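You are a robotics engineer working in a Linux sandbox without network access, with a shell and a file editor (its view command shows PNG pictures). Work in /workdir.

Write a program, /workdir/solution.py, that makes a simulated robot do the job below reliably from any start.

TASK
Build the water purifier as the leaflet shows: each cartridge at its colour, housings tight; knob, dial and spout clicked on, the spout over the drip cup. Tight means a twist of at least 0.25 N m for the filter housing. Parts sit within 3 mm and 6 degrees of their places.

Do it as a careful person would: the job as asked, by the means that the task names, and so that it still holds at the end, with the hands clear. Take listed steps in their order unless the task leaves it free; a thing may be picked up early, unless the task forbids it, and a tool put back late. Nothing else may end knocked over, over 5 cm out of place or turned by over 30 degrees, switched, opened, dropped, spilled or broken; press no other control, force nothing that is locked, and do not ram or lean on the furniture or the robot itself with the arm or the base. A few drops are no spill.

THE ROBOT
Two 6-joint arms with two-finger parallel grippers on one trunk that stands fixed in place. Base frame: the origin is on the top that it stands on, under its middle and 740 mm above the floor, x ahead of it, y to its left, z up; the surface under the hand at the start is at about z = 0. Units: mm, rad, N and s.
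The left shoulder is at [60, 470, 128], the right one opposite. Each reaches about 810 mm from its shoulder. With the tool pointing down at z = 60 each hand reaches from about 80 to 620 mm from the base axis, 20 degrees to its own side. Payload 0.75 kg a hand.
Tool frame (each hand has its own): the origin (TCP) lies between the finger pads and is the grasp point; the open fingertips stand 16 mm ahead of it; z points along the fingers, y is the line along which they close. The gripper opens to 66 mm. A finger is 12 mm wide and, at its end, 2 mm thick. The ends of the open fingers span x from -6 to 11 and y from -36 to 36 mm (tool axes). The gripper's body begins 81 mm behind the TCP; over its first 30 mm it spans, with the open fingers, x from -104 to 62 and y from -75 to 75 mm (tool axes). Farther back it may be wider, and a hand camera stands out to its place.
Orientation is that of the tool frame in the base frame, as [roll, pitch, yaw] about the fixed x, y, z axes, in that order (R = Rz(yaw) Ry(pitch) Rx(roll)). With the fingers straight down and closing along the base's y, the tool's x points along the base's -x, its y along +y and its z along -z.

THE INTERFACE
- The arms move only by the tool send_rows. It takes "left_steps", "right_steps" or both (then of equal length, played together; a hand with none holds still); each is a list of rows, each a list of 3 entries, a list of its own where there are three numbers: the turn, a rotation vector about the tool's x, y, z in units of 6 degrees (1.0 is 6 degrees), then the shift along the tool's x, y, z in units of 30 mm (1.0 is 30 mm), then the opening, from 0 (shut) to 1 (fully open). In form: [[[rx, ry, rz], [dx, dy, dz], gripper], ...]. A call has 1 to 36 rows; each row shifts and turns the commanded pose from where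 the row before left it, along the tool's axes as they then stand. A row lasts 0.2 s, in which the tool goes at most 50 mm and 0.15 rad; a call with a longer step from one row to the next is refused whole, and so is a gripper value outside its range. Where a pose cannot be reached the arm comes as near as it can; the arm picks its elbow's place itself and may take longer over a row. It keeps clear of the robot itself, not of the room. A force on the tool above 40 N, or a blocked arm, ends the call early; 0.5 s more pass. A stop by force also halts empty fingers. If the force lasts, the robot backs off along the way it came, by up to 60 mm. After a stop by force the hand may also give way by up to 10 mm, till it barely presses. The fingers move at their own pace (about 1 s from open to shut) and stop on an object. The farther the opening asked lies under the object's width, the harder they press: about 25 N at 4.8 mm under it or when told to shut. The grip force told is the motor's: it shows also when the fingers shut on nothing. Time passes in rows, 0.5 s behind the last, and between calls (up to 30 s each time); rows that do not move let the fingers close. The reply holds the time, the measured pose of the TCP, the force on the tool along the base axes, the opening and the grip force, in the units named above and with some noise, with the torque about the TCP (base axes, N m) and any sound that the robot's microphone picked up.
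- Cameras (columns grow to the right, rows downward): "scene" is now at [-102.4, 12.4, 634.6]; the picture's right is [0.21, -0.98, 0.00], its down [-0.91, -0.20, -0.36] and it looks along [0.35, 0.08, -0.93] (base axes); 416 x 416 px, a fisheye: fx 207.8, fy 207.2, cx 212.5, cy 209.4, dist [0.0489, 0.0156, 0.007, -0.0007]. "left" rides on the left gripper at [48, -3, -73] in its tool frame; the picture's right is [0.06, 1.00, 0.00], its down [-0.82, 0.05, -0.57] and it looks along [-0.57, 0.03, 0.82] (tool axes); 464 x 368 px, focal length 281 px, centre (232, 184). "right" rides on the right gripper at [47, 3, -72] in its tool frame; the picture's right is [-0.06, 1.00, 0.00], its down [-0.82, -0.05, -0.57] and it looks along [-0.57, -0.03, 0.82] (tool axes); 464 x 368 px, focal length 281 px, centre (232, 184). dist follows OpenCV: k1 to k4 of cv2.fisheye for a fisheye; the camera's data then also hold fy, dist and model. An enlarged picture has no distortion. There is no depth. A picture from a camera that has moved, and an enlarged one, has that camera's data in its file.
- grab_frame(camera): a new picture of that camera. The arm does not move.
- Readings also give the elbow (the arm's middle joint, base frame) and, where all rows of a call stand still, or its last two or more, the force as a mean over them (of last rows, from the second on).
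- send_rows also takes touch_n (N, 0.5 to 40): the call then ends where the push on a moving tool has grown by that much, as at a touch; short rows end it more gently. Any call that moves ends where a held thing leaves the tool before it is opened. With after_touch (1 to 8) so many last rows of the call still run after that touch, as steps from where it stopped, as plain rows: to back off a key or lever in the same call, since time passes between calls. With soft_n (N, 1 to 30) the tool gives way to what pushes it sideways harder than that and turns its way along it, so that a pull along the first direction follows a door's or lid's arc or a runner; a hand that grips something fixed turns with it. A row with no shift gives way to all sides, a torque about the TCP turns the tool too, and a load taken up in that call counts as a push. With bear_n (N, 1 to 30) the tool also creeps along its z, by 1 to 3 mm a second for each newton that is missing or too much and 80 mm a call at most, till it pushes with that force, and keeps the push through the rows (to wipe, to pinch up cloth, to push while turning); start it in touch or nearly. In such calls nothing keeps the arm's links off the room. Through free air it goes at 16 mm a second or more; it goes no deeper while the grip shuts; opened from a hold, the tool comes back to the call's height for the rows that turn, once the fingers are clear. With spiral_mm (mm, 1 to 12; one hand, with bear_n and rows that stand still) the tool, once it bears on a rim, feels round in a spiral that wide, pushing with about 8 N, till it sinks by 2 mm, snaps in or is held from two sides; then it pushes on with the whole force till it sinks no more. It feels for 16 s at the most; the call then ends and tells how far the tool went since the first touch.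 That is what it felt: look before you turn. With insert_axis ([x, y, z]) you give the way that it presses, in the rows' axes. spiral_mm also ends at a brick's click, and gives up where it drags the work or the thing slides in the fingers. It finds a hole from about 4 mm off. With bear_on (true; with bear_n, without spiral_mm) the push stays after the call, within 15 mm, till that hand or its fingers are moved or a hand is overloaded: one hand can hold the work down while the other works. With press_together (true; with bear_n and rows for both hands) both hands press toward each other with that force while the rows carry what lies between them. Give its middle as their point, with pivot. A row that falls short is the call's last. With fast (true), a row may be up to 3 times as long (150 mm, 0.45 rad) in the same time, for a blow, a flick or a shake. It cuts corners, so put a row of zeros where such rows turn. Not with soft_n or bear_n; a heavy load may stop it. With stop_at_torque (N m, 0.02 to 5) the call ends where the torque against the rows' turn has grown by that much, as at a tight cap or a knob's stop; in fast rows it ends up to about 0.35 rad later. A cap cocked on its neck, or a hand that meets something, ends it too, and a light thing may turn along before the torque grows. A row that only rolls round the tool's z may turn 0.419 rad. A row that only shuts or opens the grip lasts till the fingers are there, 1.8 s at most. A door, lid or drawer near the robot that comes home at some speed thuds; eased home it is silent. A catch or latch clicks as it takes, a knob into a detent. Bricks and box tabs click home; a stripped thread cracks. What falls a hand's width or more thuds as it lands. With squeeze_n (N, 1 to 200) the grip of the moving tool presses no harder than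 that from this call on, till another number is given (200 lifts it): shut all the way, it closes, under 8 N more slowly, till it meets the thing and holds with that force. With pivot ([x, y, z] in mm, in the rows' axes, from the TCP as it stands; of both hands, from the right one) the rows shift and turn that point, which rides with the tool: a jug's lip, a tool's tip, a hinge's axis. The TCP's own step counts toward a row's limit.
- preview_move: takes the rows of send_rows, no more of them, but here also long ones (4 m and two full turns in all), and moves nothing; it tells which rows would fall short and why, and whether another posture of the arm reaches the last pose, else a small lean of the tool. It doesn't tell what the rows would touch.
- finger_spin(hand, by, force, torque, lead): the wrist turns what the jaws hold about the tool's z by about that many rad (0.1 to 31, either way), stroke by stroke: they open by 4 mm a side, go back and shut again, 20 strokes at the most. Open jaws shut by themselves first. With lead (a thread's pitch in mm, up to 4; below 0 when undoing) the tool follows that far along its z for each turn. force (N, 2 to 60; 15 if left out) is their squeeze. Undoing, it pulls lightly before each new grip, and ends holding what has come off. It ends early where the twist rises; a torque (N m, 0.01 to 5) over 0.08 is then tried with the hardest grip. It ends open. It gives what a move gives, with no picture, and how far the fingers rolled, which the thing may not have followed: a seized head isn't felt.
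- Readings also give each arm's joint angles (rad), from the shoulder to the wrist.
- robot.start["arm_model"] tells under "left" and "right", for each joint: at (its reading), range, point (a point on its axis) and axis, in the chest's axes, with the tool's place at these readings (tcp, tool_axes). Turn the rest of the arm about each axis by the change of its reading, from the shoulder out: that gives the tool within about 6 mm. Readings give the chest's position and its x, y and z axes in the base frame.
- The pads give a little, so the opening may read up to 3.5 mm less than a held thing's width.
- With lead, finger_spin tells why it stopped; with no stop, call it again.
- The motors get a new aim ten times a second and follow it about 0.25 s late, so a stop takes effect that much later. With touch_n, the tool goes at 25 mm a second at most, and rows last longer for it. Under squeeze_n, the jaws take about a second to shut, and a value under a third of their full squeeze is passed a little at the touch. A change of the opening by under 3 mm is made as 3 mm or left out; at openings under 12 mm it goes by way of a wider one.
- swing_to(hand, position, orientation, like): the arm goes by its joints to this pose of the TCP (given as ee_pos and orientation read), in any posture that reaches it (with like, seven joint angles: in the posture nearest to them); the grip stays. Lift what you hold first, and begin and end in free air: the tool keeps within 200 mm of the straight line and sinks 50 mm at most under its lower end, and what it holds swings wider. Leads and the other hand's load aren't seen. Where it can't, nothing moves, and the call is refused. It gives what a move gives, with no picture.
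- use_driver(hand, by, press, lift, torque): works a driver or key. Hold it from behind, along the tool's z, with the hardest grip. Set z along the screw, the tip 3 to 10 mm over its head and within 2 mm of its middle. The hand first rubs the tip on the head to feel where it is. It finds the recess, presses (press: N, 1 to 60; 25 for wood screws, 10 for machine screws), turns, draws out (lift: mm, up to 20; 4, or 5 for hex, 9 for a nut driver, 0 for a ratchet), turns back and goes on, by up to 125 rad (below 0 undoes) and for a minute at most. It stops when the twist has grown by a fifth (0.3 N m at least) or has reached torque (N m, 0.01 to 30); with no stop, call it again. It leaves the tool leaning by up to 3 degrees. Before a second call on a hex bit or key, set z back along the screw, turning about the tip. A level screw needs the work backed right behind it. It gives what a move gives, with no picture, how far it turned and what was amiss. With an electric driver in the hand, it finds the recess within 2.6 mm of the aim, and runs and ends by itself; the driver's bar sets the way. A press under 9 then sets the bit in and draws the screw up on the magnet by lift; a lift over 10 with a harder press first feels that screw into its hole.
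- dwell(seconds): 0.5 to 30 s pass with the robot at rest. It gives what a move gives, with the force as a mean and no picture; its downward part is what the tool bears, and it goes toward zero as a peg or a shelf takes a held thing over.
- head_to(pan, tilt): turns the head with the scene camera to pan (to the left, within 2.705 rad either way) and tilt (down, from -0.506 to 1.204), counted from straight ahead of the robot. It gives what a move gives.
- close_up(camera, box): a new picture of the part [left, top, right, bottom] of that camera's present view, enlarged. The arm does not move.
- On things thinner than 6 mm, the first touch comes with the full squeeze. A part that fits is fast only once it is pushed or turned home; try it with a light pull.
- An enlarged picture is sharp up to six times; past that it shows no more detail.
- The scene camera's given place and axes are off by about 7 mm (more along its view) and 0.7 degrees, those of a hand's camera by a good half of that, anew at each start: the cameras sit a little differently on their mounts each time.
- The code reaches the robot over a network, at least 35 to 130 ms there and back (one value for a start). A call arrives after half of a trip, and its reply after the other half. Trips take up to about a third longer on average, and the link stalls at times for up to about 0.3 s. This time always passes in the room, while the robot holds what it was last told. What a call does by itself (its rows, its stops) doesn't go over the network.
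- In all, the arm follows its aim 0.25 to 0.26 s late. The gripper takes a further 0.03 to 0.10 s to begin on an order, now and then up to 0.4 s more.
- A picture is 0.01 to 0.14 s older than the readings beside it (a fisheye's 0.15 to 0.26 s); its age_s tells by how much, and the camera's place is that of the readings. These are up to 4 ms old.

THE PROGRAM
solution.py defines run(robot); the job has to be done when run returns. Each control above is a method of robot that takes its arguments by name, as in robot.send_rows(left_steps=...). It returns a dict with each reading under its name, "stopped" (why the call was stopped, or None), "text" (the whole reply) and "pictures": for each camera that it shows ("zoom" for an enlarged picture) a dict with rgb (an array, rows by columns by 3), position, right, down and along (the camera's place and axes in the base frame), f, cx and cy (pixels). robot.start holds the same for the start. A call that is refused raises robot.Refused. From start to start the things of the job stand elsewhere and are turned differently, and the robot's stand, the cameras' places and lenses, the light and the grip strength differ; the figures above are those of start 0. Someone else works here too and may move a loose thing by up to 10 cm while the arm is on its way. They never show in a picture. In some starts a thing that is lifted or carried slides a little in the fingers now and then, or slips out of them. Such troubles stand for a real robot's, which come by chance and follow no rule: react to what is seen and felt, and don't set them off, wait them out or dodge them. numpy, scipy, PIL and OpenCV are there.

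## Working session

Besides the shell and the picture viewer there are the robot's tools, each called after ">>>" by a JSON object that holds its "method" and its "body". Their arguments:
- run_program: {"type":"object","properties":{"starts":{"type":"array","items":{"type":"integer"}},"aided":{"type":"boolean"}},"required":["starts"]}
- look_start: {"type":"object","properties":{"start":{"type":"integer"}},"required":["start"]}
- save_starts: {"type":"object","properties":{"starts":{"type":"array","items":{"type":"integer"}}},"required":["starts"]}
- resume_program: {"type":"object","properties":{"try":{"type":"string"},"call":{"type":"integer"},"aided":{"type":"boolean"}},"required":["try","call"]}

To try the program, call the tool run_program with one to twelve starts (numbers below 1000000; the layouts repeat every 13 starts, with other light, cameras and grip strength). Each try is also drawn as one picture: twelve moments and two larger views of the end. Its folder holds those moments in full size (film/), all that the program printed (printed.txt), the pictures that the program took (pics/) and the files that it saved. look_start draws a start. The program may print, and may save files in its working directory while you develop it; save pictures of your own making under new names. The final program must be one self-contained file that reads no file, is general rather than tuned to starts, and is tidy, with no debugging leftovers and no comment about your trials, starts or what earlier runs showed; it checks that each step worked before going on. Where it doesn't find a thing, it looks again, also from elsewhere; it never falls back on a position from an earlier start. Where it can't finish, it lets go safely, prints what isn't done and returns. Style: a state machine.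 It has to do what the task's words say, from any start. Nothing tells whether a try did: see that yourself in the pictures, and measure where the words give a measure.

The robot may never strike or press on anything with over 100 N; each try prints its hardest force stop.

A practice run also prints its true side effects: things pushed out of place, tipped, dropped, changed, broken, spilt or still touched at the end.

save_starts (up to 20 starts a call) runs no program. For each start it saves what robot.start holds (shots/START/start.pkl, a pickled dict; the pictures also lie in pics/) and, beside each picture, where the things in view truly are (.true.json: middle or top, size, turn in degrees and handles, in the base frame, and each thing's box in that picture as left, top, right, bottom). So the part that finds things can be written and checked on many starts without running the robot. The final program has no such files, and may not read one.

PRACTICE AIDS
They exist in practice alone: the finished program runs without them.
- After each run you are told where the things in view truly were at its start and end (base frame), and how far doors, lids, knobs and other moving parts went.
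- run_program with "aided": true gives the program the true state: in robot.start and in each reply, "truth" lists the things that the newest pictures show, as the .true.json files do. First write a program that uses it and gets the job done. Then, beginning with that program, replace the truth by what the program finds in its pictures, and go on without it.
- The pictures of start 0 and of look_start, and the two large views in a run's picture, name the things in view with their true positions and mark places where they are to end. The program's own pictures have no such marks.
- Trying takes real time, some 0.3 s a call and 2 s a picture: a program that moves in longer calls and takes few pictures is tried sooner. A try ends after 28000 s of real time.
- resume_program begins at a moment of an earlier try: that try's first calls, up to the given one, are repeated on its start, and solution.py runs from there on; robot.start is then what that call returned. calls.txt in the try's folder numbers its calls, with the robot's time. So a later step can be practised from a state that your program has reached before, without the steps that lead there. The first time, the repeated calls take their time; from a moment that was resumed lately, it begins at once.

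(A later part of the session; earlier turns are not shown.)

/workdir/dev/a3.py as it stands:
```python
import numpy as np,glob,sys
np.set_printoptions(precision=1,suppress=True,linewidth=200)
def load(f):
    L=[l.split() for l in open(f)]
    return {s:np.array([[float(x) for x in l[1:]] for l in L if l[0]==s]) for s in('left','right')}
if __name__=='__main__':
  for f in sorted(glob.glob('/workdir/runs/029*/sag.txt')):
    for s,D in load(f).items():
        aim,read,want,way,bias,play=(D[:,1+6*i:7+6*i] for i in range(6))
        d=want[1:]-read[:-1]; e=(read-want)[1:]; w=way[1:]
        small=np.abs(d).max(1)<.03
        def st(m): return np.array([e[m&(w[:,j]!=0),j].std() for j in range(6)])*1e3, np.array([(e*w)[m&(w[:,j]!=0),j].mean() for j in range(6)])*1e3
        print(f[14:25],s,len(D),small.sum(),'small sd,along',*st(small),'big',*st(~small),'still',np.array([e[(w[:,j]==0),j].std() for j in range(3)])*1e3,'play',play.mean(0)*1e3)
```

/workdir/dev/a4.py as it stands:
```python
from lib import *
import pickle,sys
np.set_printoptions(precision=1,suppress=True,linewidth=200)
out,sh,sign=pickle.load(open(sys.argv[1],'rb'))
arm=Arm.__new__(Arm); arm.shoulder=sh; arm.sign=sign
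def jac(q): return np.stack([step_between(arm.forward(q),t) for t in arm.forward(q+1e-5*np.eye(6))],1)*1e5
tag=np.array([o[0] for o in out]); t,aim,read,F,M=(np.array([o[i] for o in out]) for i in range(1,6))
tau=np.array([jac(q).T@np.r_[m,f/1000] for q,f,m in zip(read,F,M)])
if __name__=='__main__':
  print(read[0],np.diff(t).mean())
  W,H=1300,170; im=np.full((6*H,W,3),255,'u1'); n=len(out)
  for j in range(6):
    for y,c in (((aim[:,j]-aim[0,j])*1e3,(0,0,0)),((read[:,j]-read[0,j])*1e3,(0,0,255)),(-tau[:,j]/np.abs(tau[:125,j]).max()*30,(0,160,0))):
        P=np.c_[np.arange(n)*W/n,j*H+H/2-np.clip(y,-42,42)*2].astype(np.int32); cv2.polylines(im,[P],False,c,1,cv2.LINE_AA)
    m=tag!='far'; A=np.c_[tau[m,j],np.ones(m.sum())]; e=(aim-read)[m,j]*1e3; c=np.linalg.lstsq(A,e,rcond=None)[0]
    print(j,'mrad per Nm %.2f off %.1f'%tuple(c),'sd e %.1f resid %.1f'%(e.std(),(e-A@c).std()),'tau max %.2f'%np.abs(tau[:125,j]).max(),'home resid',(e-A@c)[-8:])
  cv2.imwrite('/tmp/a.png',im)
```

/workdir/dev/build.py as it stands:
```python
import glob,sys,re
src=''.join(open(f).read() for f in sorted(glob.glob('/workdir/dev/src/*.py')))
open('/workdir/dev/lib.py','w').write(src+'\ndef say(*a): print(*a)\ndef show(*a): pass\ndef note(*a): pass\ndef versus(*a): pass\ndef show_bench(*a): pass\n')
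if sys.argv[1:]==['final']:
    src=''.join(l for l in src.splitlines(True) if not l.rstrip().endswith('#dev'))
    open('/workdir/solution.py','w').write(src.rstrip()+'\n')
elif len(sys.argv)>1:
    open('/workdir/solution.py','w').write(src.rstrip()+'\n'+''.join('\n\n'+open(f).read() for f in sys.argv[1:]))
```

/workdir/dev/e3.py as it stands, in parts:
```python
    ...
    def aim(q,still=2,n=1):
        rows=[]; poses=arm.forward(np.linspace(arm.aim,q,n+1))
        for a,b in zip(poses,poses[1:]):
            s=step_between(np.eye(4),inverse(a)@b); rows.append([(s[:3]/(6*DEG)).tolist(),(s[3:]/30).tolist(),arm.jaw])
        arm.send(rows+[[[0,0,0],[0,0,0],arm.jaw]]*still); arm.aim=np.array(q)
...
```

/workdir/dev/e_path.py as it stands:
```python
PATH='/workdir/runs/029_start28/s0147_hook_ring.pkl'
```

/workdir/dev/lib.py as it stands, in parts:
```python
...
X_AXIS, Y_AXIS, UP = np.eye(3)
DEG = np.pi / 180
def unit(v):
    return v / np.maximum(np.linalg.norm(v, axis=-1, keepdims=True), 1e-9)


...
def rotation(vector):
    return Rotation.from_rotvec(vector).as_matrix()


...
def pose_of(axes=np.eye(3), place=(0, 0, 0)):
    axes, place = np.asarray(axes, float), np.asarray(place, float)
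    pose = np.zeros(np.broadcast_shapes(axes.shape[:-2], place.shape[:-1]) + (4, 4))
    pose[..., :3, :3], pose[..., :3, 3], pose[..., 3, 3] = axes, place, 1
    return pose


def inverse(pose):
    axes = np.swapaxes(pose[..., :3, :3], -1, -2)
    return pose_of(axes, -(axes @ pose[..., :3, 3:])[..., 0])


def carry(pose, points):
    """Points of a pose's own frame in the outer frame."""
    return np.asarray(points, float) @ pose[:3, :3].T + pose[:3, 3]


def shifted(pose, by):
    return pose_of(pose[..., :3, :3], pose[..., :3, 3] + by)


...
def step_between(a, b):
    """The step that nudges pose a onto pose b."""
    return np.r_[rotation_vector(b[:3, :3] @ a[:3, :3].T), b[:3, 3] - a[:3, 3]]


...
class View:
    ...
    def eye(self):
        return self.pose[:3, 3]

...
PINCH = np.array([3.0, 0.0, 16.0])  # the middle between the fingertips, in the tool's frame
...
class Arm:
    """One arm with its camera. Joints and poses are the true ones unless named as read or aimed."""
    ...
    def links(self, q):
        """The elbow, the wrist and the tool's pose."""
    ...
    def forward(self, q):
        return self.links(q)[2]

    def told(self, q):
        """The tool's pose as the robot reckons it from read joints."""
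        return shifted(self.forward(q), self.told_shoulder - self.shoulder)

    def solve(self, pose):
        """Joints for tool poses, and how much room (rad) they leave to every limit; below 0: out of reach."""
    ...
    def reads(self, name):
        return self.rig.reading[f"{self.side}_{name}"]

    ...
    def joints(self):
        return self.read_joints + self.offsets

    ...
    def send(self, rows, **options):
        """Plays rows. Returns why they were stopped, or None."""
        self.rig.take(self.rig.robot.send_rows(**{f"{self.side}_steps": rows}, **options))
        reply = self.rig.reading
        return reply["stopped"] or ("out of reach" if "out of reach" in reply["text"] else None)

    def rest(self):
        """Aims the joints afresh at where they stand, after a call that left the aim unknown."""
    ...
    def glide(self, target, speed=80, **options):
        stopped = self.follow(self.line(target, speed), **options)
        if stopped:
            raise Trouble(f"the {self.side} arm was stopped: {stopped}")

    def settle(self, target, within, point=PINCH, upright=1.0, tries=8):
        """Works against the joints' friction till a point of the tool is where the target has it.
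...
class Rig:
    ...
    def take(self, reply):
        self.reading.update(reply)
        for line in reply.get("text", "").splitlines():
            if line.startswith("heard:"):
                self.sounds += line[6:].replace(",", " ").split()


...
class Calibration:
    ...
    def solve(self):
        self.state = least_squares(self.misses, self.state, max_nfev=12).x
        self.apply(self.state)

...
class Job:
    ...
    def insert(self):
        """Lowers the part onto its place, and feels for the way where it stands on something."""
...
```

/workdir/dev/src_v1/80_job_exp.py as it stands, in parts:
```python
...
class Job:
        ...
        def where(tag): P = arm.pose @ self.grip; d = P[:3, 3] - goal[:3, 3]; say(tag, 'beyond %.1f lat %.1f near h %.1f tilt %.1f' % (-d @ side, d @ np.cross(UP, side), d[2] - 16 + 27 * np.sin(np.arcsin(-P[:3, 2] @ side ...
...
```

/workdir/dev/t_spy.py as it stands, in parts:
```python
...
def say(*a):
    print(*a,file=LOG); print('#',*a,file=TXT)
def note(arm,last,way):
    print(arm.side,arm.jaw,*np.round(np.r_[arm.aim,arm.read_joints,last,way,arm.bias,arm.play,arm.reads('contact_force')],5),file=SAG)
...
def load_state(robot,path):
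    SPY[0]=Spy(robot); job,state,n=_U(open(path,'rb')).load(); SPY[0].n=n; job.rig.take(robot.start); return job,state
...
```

View /tmp/a.png

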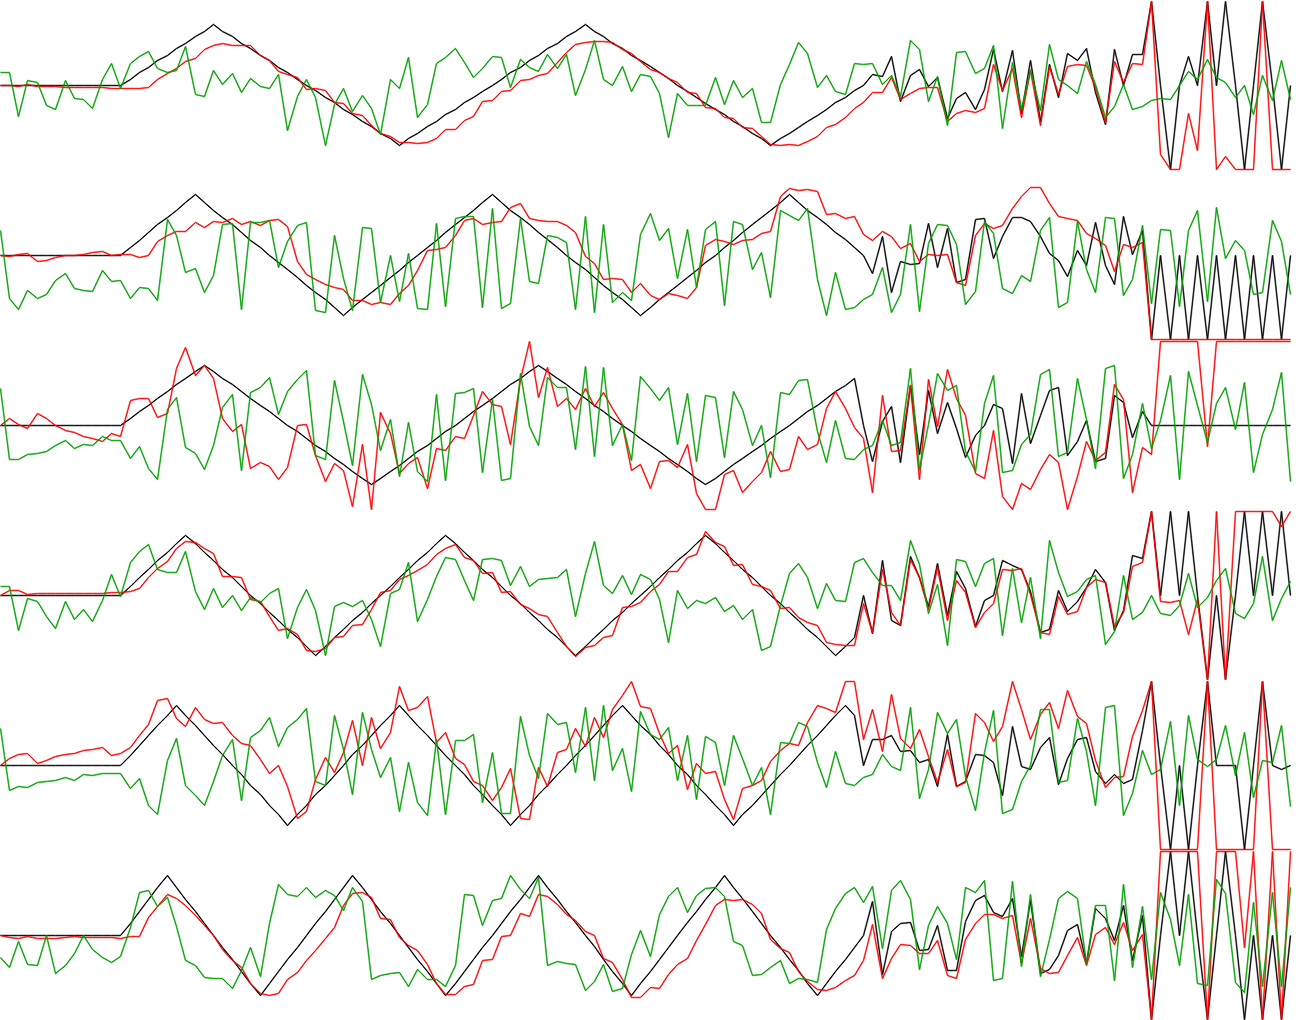

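```bash
cd /workdir/dev; cat > a5.py <<'EOF'
from a4 import *
n=124
Pa,Pr=arm.forward(aim[:n]),arm.forward(read[:n])
wa,wr=arm.links(aim[:n])[1]-sh,arm.links(read[:n])[1]-sh
r=np.linalg.norm(wr,axis=1)-np.linalg.norm(wa,axis=1)
E=np.array([step_between(a,b) for a,b in zip(Pa,Pr)])*[1e3,1e3,1e3,1,1,1]
print('reach',np.linalg.norm(wa[0]))
print('radial',r)
rad=unit(wa[0]*[1,1,0]); tan=np.cross(UP,rad)
print('z',E[:,5]); print('tan',E[:,3:]@tan); print('pitch',E[:,:3]@tan)
print('dt',np.diff(t)[:30])
EOF
python3 a5.py ../runs/031_start28/id.pkl; grep -E "reach|stop" ../runs/031_start28/texts.txt | head -3 | cut -c1-400; tail -30 ../runs/031_start28/calls.txt | head -3 | cut -c1-300
```

```text
reach 599.8403905816238
radial [-0.7 -0.9 -0.7 -0.6 -1.  -0.9 -0.7 -0.6 -0.6 -0.5 -0.4 -0.3 -0.5 -0.5 -1.1 -1.  -0.9 -0.3 -0.3 -1.2 -1.6 -0.7 -0.8 -0.6  0.2  0.3 -0.   0.8  0.5  0.5  0.6  0.2 -0.8 -1.  -0.5 -0.1 -0.6 -0.6  0.
 -1.4 -0.1 -2.1 -1.5 -0.5 -0.6 -0.6  0.2 -0.5 -0.3 -0.5 -0.3 -0.6 -1.1 -0.6 -0.4  0.6 -0.7 -1.5 -0.  -0.9 -0.1 -0.5 -0.3 -1.  -0.7 -1.2 -1.  -0.7  0.1 -0.1  0.2 -0.5 -0.6 -0.6 -1.2 -0.4 -0.   0.5
 -0.6 -0.6  0.  -0.1 -0.1 -0.4  0.2  0.2 -0.3  0.1  0.1 -0.5 -0.8 -0.2  0.4 -0.4 -0.  -1.3  0.3 -0.9 -0.8 -0.2 -1.  -0.9 -1.5 -1.4 -1.6  0.1  0.4 -0.2  1.2  0.9  1.2  0.3  0.4  0.7  0.9  1.2  0.
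 -0.3 -0.7 -0.8 -1.  -0.8  0.5  0.1]
z [-19.3 -19.9 -19.6 -19.4 -19.3 -19.  -18.8 -18.3 -18.2 -18.  -17.9 -17.9 -17.8 -17.7 -20.3 -16.4 -13.6 -11.6 -10.5 -15.1 -15.4 -10.5 -11.8 -14.9 -11.6 -14.2 -16.7 -13.9 -17.2 -21.2 -23.1 -26.1 -25.3
 -24.8 -21.9 -19.7 -24.4 -26.4 -16.5 -24.3 -11.8 -24.5 -17.1 -11.  -11.5 -13.8 -12.  -14.8 -12.1 -14.3 -15.2 -16.2 -15.  -10.4 -11.6 -11.4 -23.2 -25.9 -17.9 -25.5 -22.7 -26.  -25.5 -24.6 -23.2 -23.8
 -24.8 -25.4 -18.  -24.5 -16.2 -18.1 -18.7 -16.3 -17.3 -12.2 -19.5 -14.7 -21.2 -17.3 -12.1 -10.5 -10.4 -11.2 -15.  -14.4 -20.  -19.5 -20.8 -20.7 -24.7 -21.8 -20.8 -23.7 -24.7 -24.7 -29.2 -25.4 -25.3
 -16.5 -11.7 -24.6 -16.5 -24.6 -24.4  -9.   -9.7 -24.1  -9.2 -10.3 -11.5 -22.4 -25.6 -24.3 -21.2 -22.3 -22.7 -25.5 -14.8 -26.4 -25.  -11.9 -13.2 -10.1]
tan [-2.4 -2.6 -2.5 -2.4 -2.2 -2.1 -2.  -1.9 -1.9 -1.8 -1.7 -1.7 -1.7 -1.6  0.8  3.2  4.4  3.9  4.1  3.8  3.7  4.   2.8  3.1  2.1 -0.1 -2.4 -2.9 -2.4 -2.3  0.  -2.1 -3.2 -0.7 -3.3 -4.  -2.5 -3.2 -2.4
 -2.8 -2.1 -2.5 -2.6 -2.9 -0.7  1.6  3.3  3.8  3.4  3.7  3.3  3.5  1.1  1.6  1.9  2.6  1.9  2.7  3.2  3.6  3.   2.3  1.8  2.9  1.7 -0.1 -1.1 -2.6 -2.5 -1.5 -1.1 -1.8 -2.3 -1.9 -1.6 -2.2 -1.6 -2.6
 -2.3 -2.8 -2.8 -3.2 -3.2 -3.2  0.1  0.7  2.6  2.9  2.8  2.8  3.   3.5  3.4  3.6  3.1  3.3  2.9 -2.8  3.3  3.2 -1.7  1.  -1.   3.1  3.3 -1.3  4.2  3.  -1.7  3.3 -1.1  0.8 -1.4 -1.3 -2.5  1.6 -0.1
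  2.8 -2.8 -2.9  0.7 -3.2  1.5  1.1]
pitch [34.  39.5 39.5 39.  37.3 37.3 37.1 36.1 36.1 36.  36.  35.9 34.2 34.1 43.4 36.6 30.7 28.3 22.  24.6 29.4 27.4 29.6 36.1 27.5 29.2 37.4 27.6 34.4 39.3 49.6 53.1 43.4 43.  43.1 40.8 42.2 50.5 37.3
 40.2 23.8 46.7 31.  27.  22.2 32.  30.4 25.5 28.4 26.2 27.6 29.1 34.2 19.7 30.3 33.7 38.4 44.5 37.4 44.7 44.1 49.8 52.9 44.6 48.8 40.2 48.4 49.4 42.1 45.9 31.5 34.8 32.5 36.9 28.9 28.2 36.4 27.9
 42.7 31.4 26.4 21.8 19.6 28.5 29.  25.9 35.6 36.4 41.6 42.4 44.8 47.4 49.8 50.2 50.3 43.7 60.3 53.  44.8 39.3 25.2 46.  30.  49.7 50.9 27.5 21.3 46.5 29.7 29.7 27.4 42.7 48.  45.  46.6 48.8 42.8
 46.4 31.2 45.  45.  25.6 31.9 20.1]
dt [1.3 1.2 1.2 1.2 1.3 1.2 1.3 1.2 1.2 1.2 1.3 1.2 1.2 1.2 1.3 1.2 1.3 1.4 1.3 1.2 1.2 1.3 1.2 1.3 1.3 1.2 1.2 1.3 1.2 1.3]
273 send_rows {'left_steps': 18} 401.3 left hand out of reach, approached as far as the arm can: row 14 (row 14: the arm would meet the robot's body; short by 3.0 mm and 0.017 rad)|left joints allow a turn about the tool's z of: [2.269, -3.665]
279 send_rows {'left_steps': 18} 425.6 left hand out of reach, approached as far as the arm can: row 13 (row 13: the arm would meet the robot's body; short by 6.0 mm and 0.017 rad)|left joints allow a turn about the tool's z of: [2.443, -3.491]
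259 381.8 s send_rows
260 383.1 s send_rows
261 384.3 s send_rows
```

```bash
cd /workdir/dev; cat > e3.py <<'EOF'
def run(robot):
    job,state=load_state(robot,PATH)
    arm=job.arm; out=[]
    arm.glide(shifted(arm.pose,60*UP)); arm.rest()
    def rec(tag):
        out.append((tag,job.rig.reading['t'],arm.aim.copy(),arm.read_joints,np.array(arm.reads('contact_force')),np.array(arm.reads('moment')),np.delete(arm.reads('joint angles'),2)))
    def aim(q,still=2,n=1,digits=9):
        rows=[]; poses=arm.forward(np.linspace(arm.aim,q,n+1)); a=poses[0]
        for b in poses[1:]:
            s=step_between(np.eye(4),inverse(a)@b); r,d=np.round(s[:3]/(6*DEG),digits),np.round(s[3:]/30,digits)
            rows.append([r.tolist(),d.tolist(),arm.jaw]); a=a@pose_of(rotation(r*6*DEG),d*30)
        arm.send(rows+[[[0,0,0],[0,0,0],arm.jaw]]*still); arm.aim=arm.solve(a)[0]
    def swing_(q):
        pose=arm.told(q)
        job.rig.take(job.rig.robot.swing_to(hand=arm.side, position=pose[:3, 3].tolist(), like=np.insert(q, 2, 0).tolist(),orientation=Rotation.from_matrix(pose[:3, :3]).as_euler("xyz").tolist())); arm.aim=np.array(q)
    q0=arm.aim.copy(); rec('0')
    tri=lambda x: 2/np.pi*np.arcsin(np.sin(x))
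    P=np.array([40,32,36,28,24,20])
    for i in range(45):
        swing_(q0+0.03*tri(2*np.pi*i/P)); rec('swing')
    swing_(q0); rec('0')
    for i in range(40):
        aim(q0+0.03*tri(2*np.pi*i/P),digits=2); rec('round')
    swing_(q0); rec('0')
    for i in range(20):
        aim(q0+0.03*tri(2*np.pi*i/P)*[0,0,0,0,0,1]); rec('j6')
    swing_(q0); rec('0')
    for i in range(20):
        aim(q0+0.03*tri(2*np.pi*i/P)*[1,0,0,0,0,0]); rec('j1')
    swing_(q0); rec('0')
    for i in range(15):
        swing_(q0); rec('same')
    pickle.dump((out,arm.shoulder,arm.sign),open('id.pkl','wb'))
EOF
python3 build.py t_spy.py e_path.py e3.py
```

```text
(no output)
```

>>> {"method": "resume_program", "body": {"try": "029_start28", "call": 147}}

```text
start 28: the program ran to its end; ended at 398 s after 146 calls; force stops 0; side effects: pur seal1 is still touched; picture: runs/032_start28/film.png
truly, at the start (base frame, mm): purifier base middle [301.0, -6.0, 28.0], turned -94.0 degrees; sealing ring middle [339.0, 240.0, 17.0], turned -92.0 degrees; sediment cartridge middle [306.0, -378.0, 48.0], turned -127.0 degrees; sealing ring middle [343.0, 330.0, 17.0], turned -92.0 degrees; carbon cartridge middle [278.0, -508.0, 48.0], turned -112.0 degrees; membrane cartridge middle [378.0, -318.0, 48.0], turned 9.0 degrees; spout collar middle [437.0, 26.0, 5.0], turned 36.0 degrees; drip cup middle [158.0, -49.0, 11.0], turned -156.0 degrees; drip grille middle [160.0, 108.0, 5.0], turned -17.0 degrees; filter housing middle [368.0, -227.0, 57.0], turned -88.0 degrees; filter housing middle [486.0, -342.0, 29.0], turned 0.0 degrees; filter housing middle [524.0, -465.0, 29.0], turned 176.0 degrees; swan-neck spout middle [210.0, -223.0, 73.0], turned -97.0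 degrees; flow knob middle [335.0, -463.0, 10.0], turned -86.0 degrees; month dial middle [85.0, -239.0, 7.0], turned -165.0 degrees; peg block middle [233.0, -226.0, 14.0], turned -97.0 degrees
truly, at the end (base frame, mm): purifier base middle [301.0, -6.0, 28.0], turned -94.0 degrees; sealing ring middle [337.0, 23.0, 29.0], turned -106.0 degrees; sediment cartridge middle [306.0, -378.0, 48.0], turned -127.0 degrees; sealing ring middle [327.0, -63.0, 120.0], turned -139.0 degrees; carbon cartridge middle [278.0, -508.0, 48.0], turned -112.0 degrees; sealing ring middle [344.0, 107.0, 29.0], turned -141.0 degrees; membrane cartridge middle [378.0, -318.0, 48.0], turned 9.0 degrees; spout collar middle [437.0, 26.0, 5.0], turned 36.0 degrees; drip cup middle [158.0, -49.0, 11.0], turned -156.0 degrees; drip grille middle [160.0, 108.0, 5.0], turned -17.0 degrees; filter housing middle [368.0, -227.0, 57.0], turned -88.0 degrees; filter housing middle [486.0, -342.0, 29.0], turned 0.0 degrees; filter housing middle [524.0, -465.0, 29.0], turned 176.0 degrees; swan-neck spout middle [210.0, -223.0, 73.0], turned -97.0 degrees; flow knob middle [335.0, -463.0, 10.0], turned -86.0 degrees; month dial middle [85.0, -239.0, 7.0], turned -165.0 degrees
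```

```bash
cd /workdir/dev; python3 a4.py ../runs/032_start28/id.pkl | cut -c1-80
```

```text
[ 1.2  0.9  0.5  0.   1.6 -0.2] 1.0618055555555554
0 mrad per Nm -5.84 off 0.1 sd e 4.4 resid 4.0 tau max 0.93 home resid [-0.9  1.
1 mrad per Nm 0.11 off -26.5 sd e 7.9 resid 7.9 tau max 2.50 home resid [1.6 1.2
2 mrad per Nm 1.21 off -8.2 sd e 8.8 resid 8.4 tau max 3.70 home resid [3.8 4.1 
3 mrad per Nm -1.75 off 0.7 sd e 2.8 resid 2.8 tau max 0.32 home resid [-2.6 -2.
4 mrad per Nm -2.06 off -3.0 sd e 6.9 resid 5.6 tau max 3.85 home resid [-3.4 -3
5 mrad per Nm -65.01 off -0.2 sd e 5.9 resid 3.1 tau max 0.13 home resid [ 0.5  
```

View /tmp/a.png

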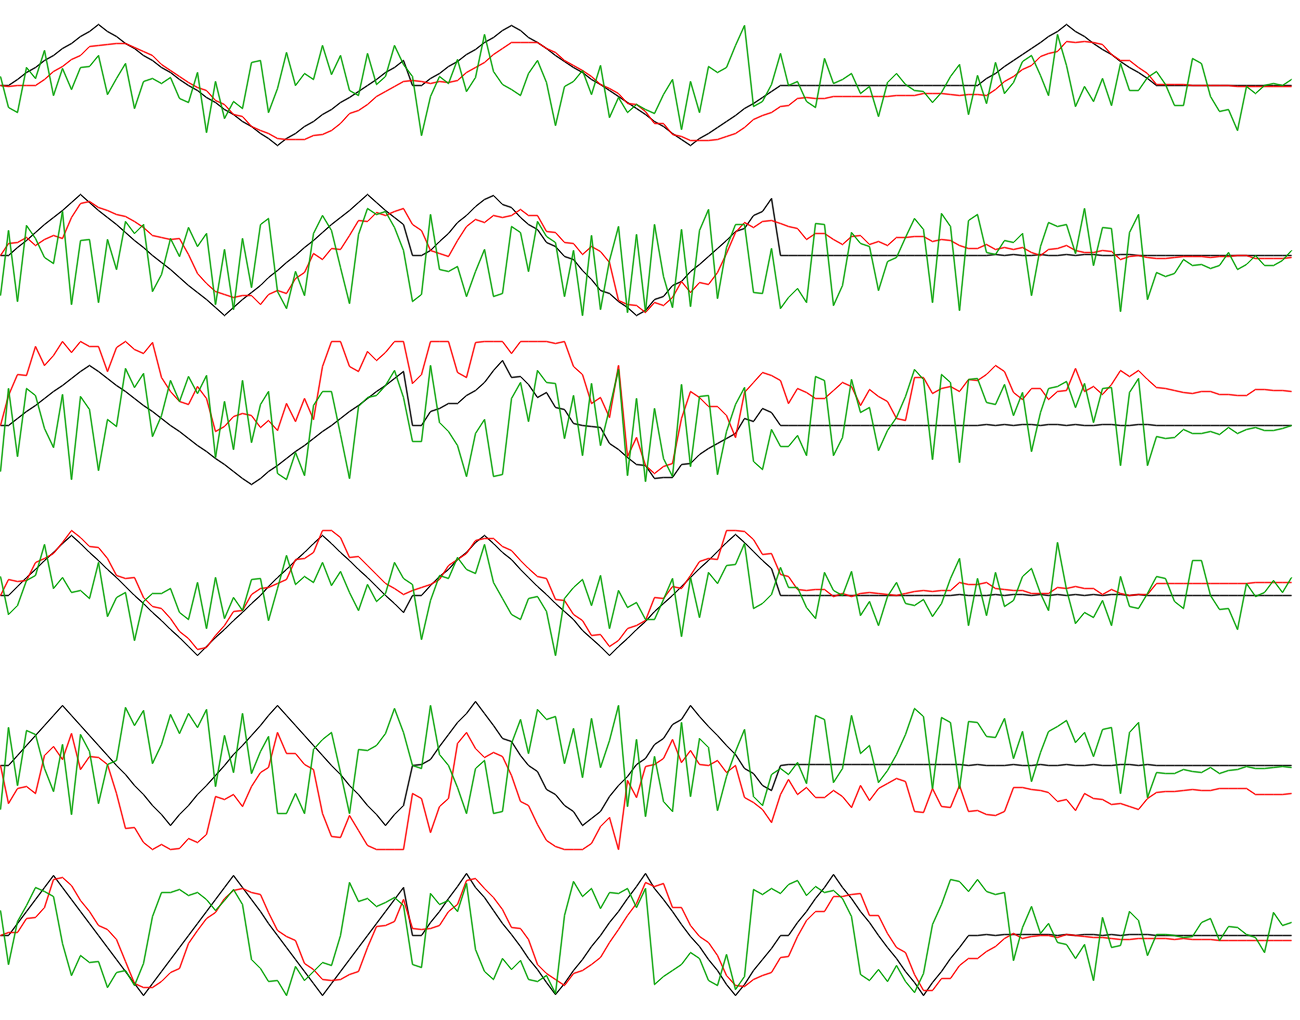

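```bash
cd /workdir/dev; cat > a6.py <<'EOF'
from lib import *
from a3 import load
import glob
np.set_printoptions(precision=1,suppress=True,linewidth=200)
def mk(s):
    a=Arm.__new__(Arm); a.shoulder=np.zeros(3); a.sign=-1 if s=='left' else 1; return a
def feats(arm,q):
    e,w,T=arm.links(q); rad=unit(w*[1,1,0]); 
    z=T[:,:3,2]; x=T[:,:3,0]
    return (e*rad).sum(1)/1000,((w-e)*rad).sum(1)/1000,(z*rad).sum(1),(x*rad).sum(1),(z*np.cross(UP,rad)).sum(1),(x*np.cross(UP,rad)).sum(1),x[:,2],T[:,2,1]
sets=[]
for f in sorted(glob.glob('/workdir/runs/02[89]*/sag.txt')):
    for s,D in load(f).items():
        if len(D)<40: continue
        arm=mk(s); aim,read,want,way,bias,play=(D[:,1+6*i:7+6*i] for i in range(6))
        _,w,_=arm.links(want); lever=np.linalg.norm(w[:,:2],axis=1)[:,None]/1000
        fr=(np.array([4,4,6,2,1.5,2.5])+lever*np.array([0,14,0,0,0,0]))/1000+play
        y=(aim+fr*way-read)[1:]*1e3; d=(want[1:]-read[:-1]); 
        sets.append((f[14:25],s,arm,want[1:],way[1:],y,d))
if __name__=='__main__':
  import pickle; print(pickle.load(open('/workdir/runs/032_start28/id.pkl','rb'))[2])
  for j in range(6):
    print('joint',j+1)
    for name,s,arm,q,way,y,d in sets:
        m=(np.abs(d[:,j])>.03)&(q[:,2]>.75)
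        if m.sum()<30: continue
        e,fa,hz,hx,tz,tx,_,_=feats(arm,q)
        cols={0:[],1:[e+fa,hz],2:[fa,hz],3:[tz],4:[hz,hx],5:[]}[j]
        A=np.stack([1+0*e,way[:,j]]+cols,1)[m]; Y=y[m,j]; w=np.ones(len(Y))
        for _ in range(8):
            c=np.linalg.lstsq(A*w[:,None],Y*w,rcond=None)[0]; r=Y-A@c; w=1/np.sqrt(1+(r/4)**2)
        print('  ',name,s,m.sum(),c,'mad sd %.1f'%(1.48*np.median(np.abs(r))),'autocorr %.2f'%np.corrcoef(r[1:].clip(-9,9),r[:-1].clip(-9,9))[0,1])
EOF
python3 a6.py
```

```text
-1.0
joint 1
   028_start14 right 30 [-1.2  3.9] mad sd 2.3 autocorr 0.00
   028_start15 left 30 [-0.8  3.7] mad sd 2.8 autocorr -0.10
   029_start27 left 44 [-0.3  4.4] mad sd 4.0 autocorr 0.14
   029_start27 right 50 [0.6 3.5] mad sd 5.3 autocorr 0.37
   029_start29 right 42 [0.7 4.5] mad sd 3.4 autocorr 0.17
   029_start30 right 51 [-1.8  4.1] mad sd 4.0 autocorr 0.09
joint 2
   028_start14 right 45 [  1.4   6.6 -36.1 -14.2] mad sd 2.6 autocorr -0.06
   028_start15 left 51 [  1.6   9.8 -44.   -9.3] mad sd 3.9 autocorr -0.08
   029_start27 left 85 [ 10.2  10.8 -66.8   4.3] mad sd 4.4 autocorr 0.12
   029_start27 right 73 [  3.9   8.3 -45.4  -0.8] mad sd 5.5 autocorr 0.30
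   029_start29 right 53 [  4.    8.5 -51.9  -1.4] mad sd 4.8 autocorr -0.07
   029_start30 right 84 [  9.7   9.3 -65.6  -3.9] mad sd 6.4 autocorr 0.20
joint 3
   028_start14 right 47 [ -4.1   5.3 -17.3   4.5] mad sd 2.5 autocorr -0.09
   028_start15 left 48 [-23.    7.7  60.9   1.8] mad sd 4.4 autocorr 0.08
   028_start17 left 31 [  2.6   5.8 -44.6  -4.3] mad sd 3.2 autocorr -0.04
   029_start27 left 100 [-26.5   8.5  73.1 -11.4] mad sd 5.6 autocorr 0.48
   029_start27 right 86 [ -1.1   7.4 -34.4  -1.3] mad sd 5.0 autocorr 0.25
   029_start28 left 30 [  5.9   7.4 -64.3  -2. ] mad sd 3.2 autocorr 0.08
   029_start28 right 34 [  84.1    6.2 -312.8  -14.7] mad sd 3.4 autocorr 0.21
   029_start29 right 62 [-6.2  7.9 -6.2 -3. ] mad sd 4.1 autocorr 0.30
   029_start30 right 100 [ -5.4   8.  -16.6   0.9] mad sd 5.7 autocorr 0.19
joint 4
   029_start27 right 39 [1.7 2.8 3.6] mad sd 3.3 autocorr 0.48
   029_start29 right 32 [1.7 4.3 3.9] mad sd 1.8 autocorr 0.16
joint 5
   028_start14 right 51 [-0.6  3.   1.   0.1] mad sd 3.2 autocorr 0.06
   028_start15 left 55 [-2.5  2.8 -0.3 -1.4] mad sd 5.6 autocorr 0.03
   028_start17 left 32 [-2.9  5.2  9.1 -2.5] mad sd 2.6 autocorr 0.22
   028_start22 left 32 [-0.9  1.2 -3.9 -0.7] mad sd 2.8 autocorr 0.03
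   029_start27 left 109 [-5.2  4.6  0.8 -3.2] mad sd 4.6 autocorr 0.27
   029_start27 right 93 [ 1.   2.  -5.3 -0.5] mad sd 4.7 autocorr 0.32
   029_start28 left 31 [ 2.8  2.1 -0.5  3.8] mad sd 3.2 autocorr 0.28
   029_start28 right 36 [-0.5  2.3  0.7 -1.5] mad sd 3.4 autocorr 0.04
   029_start29 right 70 [ 1.9  2.6 -5.7  3.5] mad sd 2.9 autocorr 0.04
   029_start30 right 111 [ 1.9  2.6 -5.7  1.8] mad sd 5.1 autocorr 0.19
joint 6
   028_start14 right 30 [-1.   2.4] mad sd 2.7 autocorr 0.21
   028_start15 left 31 [-0.4  2.9] mad sd 5.4 autocorr -0.15
   029_start27 left 60 [-1.3  5.3] mad sd 4.0 autocorr 0.13
   029_start27 right 65 [1.8 3.6] mad sd 7.3 autocorr 0.53
   029_start29 right 42 [0.8 5.7] mad sd 4.3 autocorr 0.34
   029_start30 right 49 [-1.5  3.6] mad sd 4.4 autocorr -0.04
```

```bash
cd /workdir/dev; cat > a7.py <<'EOF'
from a6 import *
R=[]
for name,s,arm,q,way,y,d in sets:
    e,fa,hz,hx,tz,tx,_,_=feats(arm,q); res=np.zeros_like(y)
    for j in range(6):
        m=(np.abs(d[:,j])>.01)&(q[:,2]>.6)
        cols={0:[],1:[e+fa],2:[],3:[],4:[],5:[]}[j]
        A=np.stack([1+0*e,way[:,j]]+cols,1); Y=y[:,j]; w=m*1.
        for _ in range(8):
            c=np.linalg.lstsq(A*w[:,None],Y*w,rcond=None)[0]; r=Y-A@c; w=m/np.sqrt(1+(r/4)**2)
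        res[:,j]=r
    mv=np.linalg.norm(arm.forward(q)[:,:3,3]-arm.forward(q-d)[:,:3,3],axis=1)
    for i in range(1,len(q)):
        if q[i,2]>.7: R.append(np.r_[mv[i],mv[i-1],res[i],res[i-1],d[i],d[i-1]])
R=np.array(R); sd=lambda x:1.48*np.median(np.abs(x))
for j in range(6):
    print('joint',j+1)
    for lo,hi in((0,3),(3,10),(10,40),(40,120),(120,900)):
        m=(R[:,0]>=lo)&(R[:,0]<hi)&(np.abs(R[:,14+j])>.002)&(np.abs(R[:,20+j])>.002)
        if m.sum()<8: continue
        a,b=R[m,2+j].clip(-12,12),R[m,8+j].clip(-12,12); k=a@b/(b@b)
        print('   move %d-%d n=%d sd %.1f slope on previous %.2f sd after %.1f  along %.1f'%(lo,hi,m.sum(),sd(a),k,sd(a-k*b),np.median(a*np.sign(R[m,14+j]))))
EOF
python3 a7.py
```

```text
joint 1
   move 0-3 n=75 sd 3.2 slope on previous 0.48 sd after 2.6  along 0.4
   move 3-10 n=102 sd 3.1 slope on previous 0.79 sd after 3.6  along 1.2
   move 10-40 n=116 sd 3.8 slope on previous 0.64 sd after 3.5  along 1.1
   move 40-120 n=74 sd 2.7 slope on previous 0.25 sd after 2.6  along 0.4
   move 120-900 n=169 sd 4.3 slope on previous 0.12 sd after 4.1  along -0.1
joint 2
   move 0-3 n=151 sd 6.0 slope on previous 0.60 sd after 4.3  along 3.4
   move 3-10 n=159 sd 7.4 slope on previous 0.66 sd after 6.1  along 4.4
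   move 10-40 n=268 sd 4.2 slope on previous 0.56 sd after 4.5  along -0.1
   move 40-120 n=124 sd 4.3 slope on previous 0.13 sd after 4.5  along 0.7
   move 120-900 n=253 sd 4.8 slope on previous 0.02 sd after 4.8  along -1.1
joint 3
   move 0-3 n=210 sd 5.8 slope on previous 0.66 sd after 4.5  along -0.5
   move 3-10 n=167 sd 7.1 slope on previous 0.68 sd after 5.4  along 1.4
   move 10-40 n=284 sd 5.0 slope on previous 0.52 sd after 4.7  along 0.0
   move 40-120 n=128 sd 4.5 slope on previous 0.25 sd after 4.1  along -0.2
   move 120-900 n=256 sd 4.5 slope on previous 0.03 sd after 4.6  along -0.3
joint 4
   move 0-3 n=9 sd 2.8 slope on previous -0.20 sd after 3.0  along -1.3
   move 3-10 n=51 sd 3.4 slope on previous 0.72 sd after 2.8  along 0.4
   move 10-40 n=110 sd 3.9 slope on previous 0.63 sd after 4.2  along 0.7
   move 40-120 n=72 sd 2.2 slope on previous 0.14 sd after 2.3  along -0.0
   move 120-900 n=125 sd 2.5 slope on previous 0.05 sd after 2.6  along -0.4
joint 5
   move 0-3 n=21 sd 5.1 slope on previous 0.74 sd after 4.5  along 1.5
   move 3-10 n=94 sd 5.2 slope on previous 0.59 sd after 3.9  along 0.8
   move 10-40 n=220 sd 5.0 slope on previous 0.28 sd after 4.6  along 0.2
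   move 40-120 n=134 sd 3.8 slope on previous 0.13 sd after 3.5  along 0.2
   move 120-900 n=254 sd 4.3 slope on previous 0.10 sd after 4.2  along -0.4
joint 6
   move 0-3 n=24 sd 4.8 slope on previous 0.50 sd after 4.4  along 0.2
   move 3-10 n=93 sd 3.1 slope on previous 0.47 sd after 2.8  along 0.4
   move 10-40 n=129 sd 4.5 slope on previous 0.42 sd after 4.6  along 0.1
   move 40-120 n=105 sd 3.2 slope on previous 0.23 sd after 3.3  along -0.5
   move 120-900 n=198 sd 4.3 slope on previous 0.14 sd after 4.4  along -0.3
```

```bash
cd /workdir/dev; cat > a5.py <<'EOF'
from a4 import *
Pa,Pr=arm.forward(aim),arm.forward(read)
wa,wr=arm.links(aim)[1]-sh,arm.links(read)[1]-sh
r=np.linalg.norm(wr,axis=1)-np.linalg.norm(wa,axis=1)
np.set_printoptions(precision=2)
for g in ('swing','round','j6','j1','same'):
    m=tag==g; e=(aim-read)[m]*1e3
    print(g,'step %.1f'%np.linalg.norm(np.diff(Pa[m][:,:3,3],axis=0),axis=1).mean(),'radial sd %.2f diff sd %.2f'%(r[m].std(),np.diff(r[m]).std()),'joint diff sd',1.48*np.median(np.abs(np.diff(e,axis=0)),0), 'tau diff',np.diff(tau[m],axis=0).std(0))
m=tag=='j6'; print(F[m][:10]); print(M[m][:10]); print(((read-aim)[m]*1e3)[:10])
EOF
python3 a5.py ../runs/032_start28/id.pkl
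```

```text
swing step 3.7 radial sd 0.39 diff sd 0.48 joint diff sd [ 1.77  4.82 12.84  3.11  7.41  5.87] tau diff [0.45 1.88 2.81 0.14 2.59 0.05]
round step 3.9 radial sd 0.53 diff sd 0.54 joint diff sd [1.95 4.71 8.98 3.87 6.94 4.51] tau diff [0.45 2.25 3.34 0.16 3.07 0.07]
j6 step 0.0 radial sd 0.25 diff sd 0.30 joint diff sd [0.35 3.04 4.75 0.76 7.82 5.89] tau diff [0.29 1.93 2.87 0.12 2.61 0.05]
j1 step 1.8 radial sd 0.24 diff sd 0.26 joint diff sd [1.96 2.03 6.15 1.27 2.51 0.88] tau diff [0.45 1.83 2.48 0.16 2.18 0.06]
same step 0.0 radial sd 0.05 diff sd 0.05 joint diff sd [0.12 0.55 1.05 0.04 0.47 0.11] tau diff [0.34 0.34 0.22 0.12 0.16 0.03]
[[ -1.1   2.9  -3.1]
 [  0.5  -0.4  -2.5]
 [ -2.7   5.4  -3.5]
 [  6.2 -14.9   2.4]
 [  6.8 -13.2   2.3]
 [ -2.1   5.2  -3.7]
 [  0.    0.7  -2.1]
 [  7.  -14.9   1.8]
 [  1.3  -3.8   1. ]
 [  2.4  -5.9   0.7]]
[[-0.08 -0.04 -0.11]
 [-0.1  -0.04 -0.12]
 [-0.08 -0.02 -0.09]
 [ 0.06  0.03 -0.11]
 [ 0.05  0.04 -0.1 ]
 [-0.08 -0.02 -0.1 ]
 [-0.01  0.05 -0.09]
 [ 0.13 -0.03 -0.03]
 [ 0.06  0.08  0.08]
 [ 0.03  0.02  0.1 ]]
[[ -6.88  39.86  -0.59   5.29  11.89  -9.55]
 [ -3.47  38.49   6.84  -1.13   4.42  -5.68]
 [ -2.8   32.9    5.02  -1.48   7.98  -3.9 ]
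 [ -3.2   36.27   1.81  -1.25   2.7   -5.31]
 [ -3.04  36.04   1.92  -1.27   2.82 -11.15]
 [ -2.22  33.16   6.23  -4.36   6.05  -9.62]
 [ -2.46  30.81   9.89  -2.99   3.1   -3.81]
 [ -2.16  34.71   7.88  -4.62  -2.33   3.41]
 [ -2.27  35.16  -1.68  -2.98   9.     9.5 ]
 [ -2.38  30.77   6.44  -2.5    1.45   4.53]]
```

```bash
cd /workdir/dev; cat ed.py; cat > e4.py <<'EOF'
def make(kind,gain=.7,decay=.87,still=.5,h=(4.6,10.5,7,3,3,4),hold=2):
    H=np.array(h)/1000
    def lag(self,q,way):
        lever=np.linalg.norm(self.links(q)[1][...,:2]-self.shoulder[:2],axis=-1)[...,None]/1000
        return (np.array([0,4,-10,0,0,0])+lever*np.array([0,-50,0,0,0,0]))/1000+H*way+self.bias
    def follow(self,path,learn=True,**options):
        start=last=self.read_joints; way,aims=np.zeros(6),[self.aim]
        for i,q in enumerate(np.asarray(path)-self.offsets):
            moves=np.abs(q-last)>7e-4
            way,last=np.where(moves,np.sign(q-last),way),np.where(moves,q,last)
            if i: self.bias=self.bias*decay
            aims.append(last+self.lag(last,way))
        aims+=[aims[-1]]*hold+([last+self.lag(last,0)] if kind!='norelax' else [])
        rows=[]; poses=self.forward(aims)
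        for before,after in zip(poses,poses[1:]):
            step=step_between(np.eye(4),inverse(before)@after)
            parts=int(max(np.linalg.norm(step[:3])/0.145,np.linalg.norm(step[3:])/48))+1
            for i in range(parts):
                shift=rotation(-step[:3]*i/parts)@step[3:]/parts
                rows.append([(step[:3]/parts/(6*DEG)).tolist(),(shift/30).tolist(),self.jaw])
        stopped=self.send(rows,**options)
        if stopped: self.rest(); return stopped
        self.aim=aims[-1]; note(self,last,way)
        now=self.read_joints
        went=np.where(way!=0,way,np.sign(now-start)*(np.abs(now-start)>.0015))
        self.bias=self.bias+gain*np.clip(last-now+still*H*(way-went),-.012,.012)*np.abs(went)
    return lag,follow
def run(robot):
    job,state=load_state(robot,PATH)
    arm=job.arm
    arm.glide(shifted(arm.pose,60*UP)); P=arm.pose; inward=unit((arm.shoulder-P[:3,3])*[1,1,0])
    V={'old':(Arm.lag,Arm.follow),'new':make('a'),'norelax':make('norelax',hold=0),'g1':make('a',gain=.9,still=1)}
    for posture in (12,80):
      for name,(Arm.lag,Arm.follow) in V.items():
        rng=np.random.default_rng(1); arm.bias=np.zeros(6); E=[]
        for k in range(7):
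            T=shifted(P,posture*inward+rng.uniform(-1,1,3)*[5,5,15]); arm.glide(T,30); e=[]
            for i in range(5):
                m=carry(T,PINCH)-carry(arm.pose,PINCH); e.append([np.hypot(*m[:2]),abs(m[2])])
                if i<4: arm.settle(T,0,tries=1)
            E.append(e)
        E=np.array(E); say(posture,'elbow %.2f'%arm.joints[2],name,'lateral',E[...,0].mean(0),'z',E[...,1].mean(0),'best lateral %.2f'%E[...,0].min(1).mean())
EOF
python3 build.py t_spy.py e_path.py e4.py
```

```text
def sub(f,a,b,n=1):
    f='/workdir/dev/src/'+[x for x in __import__('os').listdir('/workdir/dev/src') if x.startswith(str(f))][0]
    s=open(f).read(); assert a in s,(f,a); open(f,'w').write(s.replace(a,b,n))
```

>>> {"method": "resume_program", "body": {"try": "029_start28", "call": 147}}

```text
start 28: the program ran to its end; ended at 626 s after 281 calls; force stops 0; side effects: pur seal1 is still touched; picture: runs/033_start28/film.png
truly, at the start (base frame, mm): purifier base middle [301.0, -6.0, 28.0], turned -94.0 degrees; sealing ring middle [339.0, 240.0, 17.0], turned -92.0 degrees; sediment cartridge middle [306.0, -378.0, 48.0], turned -127.0 degrees; sealing ring middle [343.0, 330.0, 17.0], turned -92.0 degrees; carbon cartridge middle [278.0, -508.0, 48.0], turned -112.0 degrees; membrane cartridge middle [378.0, -318.0, 48.0], turned 9.0 degrees; spout collar middle [437.0, 26.0, 5.0], turned 36.0 degrees; drip cup middle [158.0, -49.0, 11.0], turned -156.0 degrees; drip grille middle [160.0, 108.0, 5.0], turned -17.0 degrees; filter housing middle [368.0, -227.0, 57.0], turned -88.0 degrees; filter housing middle [486.0, -342.0, 29.0], turned 0.0 degrees; filter housing middle [524.0, -465.0, 29.0], turned 176.0 degrees; swan-neck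 spout middle [210.0, -223.0, 73.0], turned -97.0 degrees; flow knob middle [335.0, -463.0, 10.0], turned -86.0 degrees; month dial middle [85.0, -239.0, 7.0], turned -165.0 degrees; peg block middle [233.0, -226.0, 14.0], turned -97.0 degrees
truly, at the end (base frame, mm): purifier base middle [301.0, -6.0, 28.0], turned -94.0 degrees; sediment cartridge middle [306.0, -378.0, 48.0], turned -127.0 degrees; sealing ring middle [292.0, 8.0, 130.0], turned -133.0 degrees; carbon cartridge middle [278.0, -508.0, 48.0], turned -112.0 degrees; sealing ring middle [344.0, 107.0, 29.0], turned -141.0 degrees; membrane cartridge middle [378.0, -318.0, 48.0], turned 9.0 degrees; drip cup middle [158.0, -49.0, 11.0], turned -156.0 degrees; drip grille middle [160.0, 108.0, 5.0], turned -17.0 degrees; filter housing middle [368.0, -227.0, 57.0], turned -88.0 degrees; filter housing middle [486.0, -342.0, 29.0], turned 0.0 degrees; filter housing middle [524.0, -465.0, 29.0], turned 176.0 degrees; swan-neck spout middle [210.0, -223.0, 73.0], turned -97.0 degrees; flow knob middle [335.0, -463.0, 10.0], turned -86.0 degrees; month dial middle [85.0, -239.0, 7.0], turned -165.0 degrees; peg block middle [233.0, -226.0, 14.0], turned -97.0 degrees; leaflet middle [597.0, -43.0, 133.0], turned -94.0 degrees
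```

```bash
cd /workdir/runs; cat 033*/log.txt
```

```text
12 elbow 0.63 old lateral [1.06 0.98 1.28 0.91 0.85] z [2.88 1.87 1.26 1.62 1.01] best lateral 0.36
12 elbow 0.62 new lateral [1.35 0.98 1.05 0.94 0.68] z [3.35 3.86 2.79 2.63 1.31] best lateral 0.49
12 elbow 0.62 norelax lateral [1.36 1.48 0.52 0.86 0.8 ] z [2.03 1.72 1.98 1.45 1.71] best lateral 0.32
12 elbow 0.63 g1 lateral [1.3  0.61 0.96 1.46 1.28] z [4.5  1.65 1.74 2.61 2.83] best lateral 0.47
80 elbow 1.22 old lateral [0.92 1.04 0.79 1.42 1.12] z [1.04 0.6  0.49 1.38 0.99] best lateral 0.32
80 elbow 1.21 new lateral [1.47 0.78 0.66 0.6  0.94] z [1.73 0.88 1.65 0.79 0.63] best lateral 0.32
80 elbow 1.22 norelax lateral [1.27 0.78 0.44 0.62 0.71] z [1.56 0.86 1.33 0.43 0.73] best lateral 0.25
80 elbow 1.21 g1 lateral [1.53 1.14 1.57 1.22 1.35] z [1.53 0.93 1.34 1.58 1.3 ] best lateral 0.49
```

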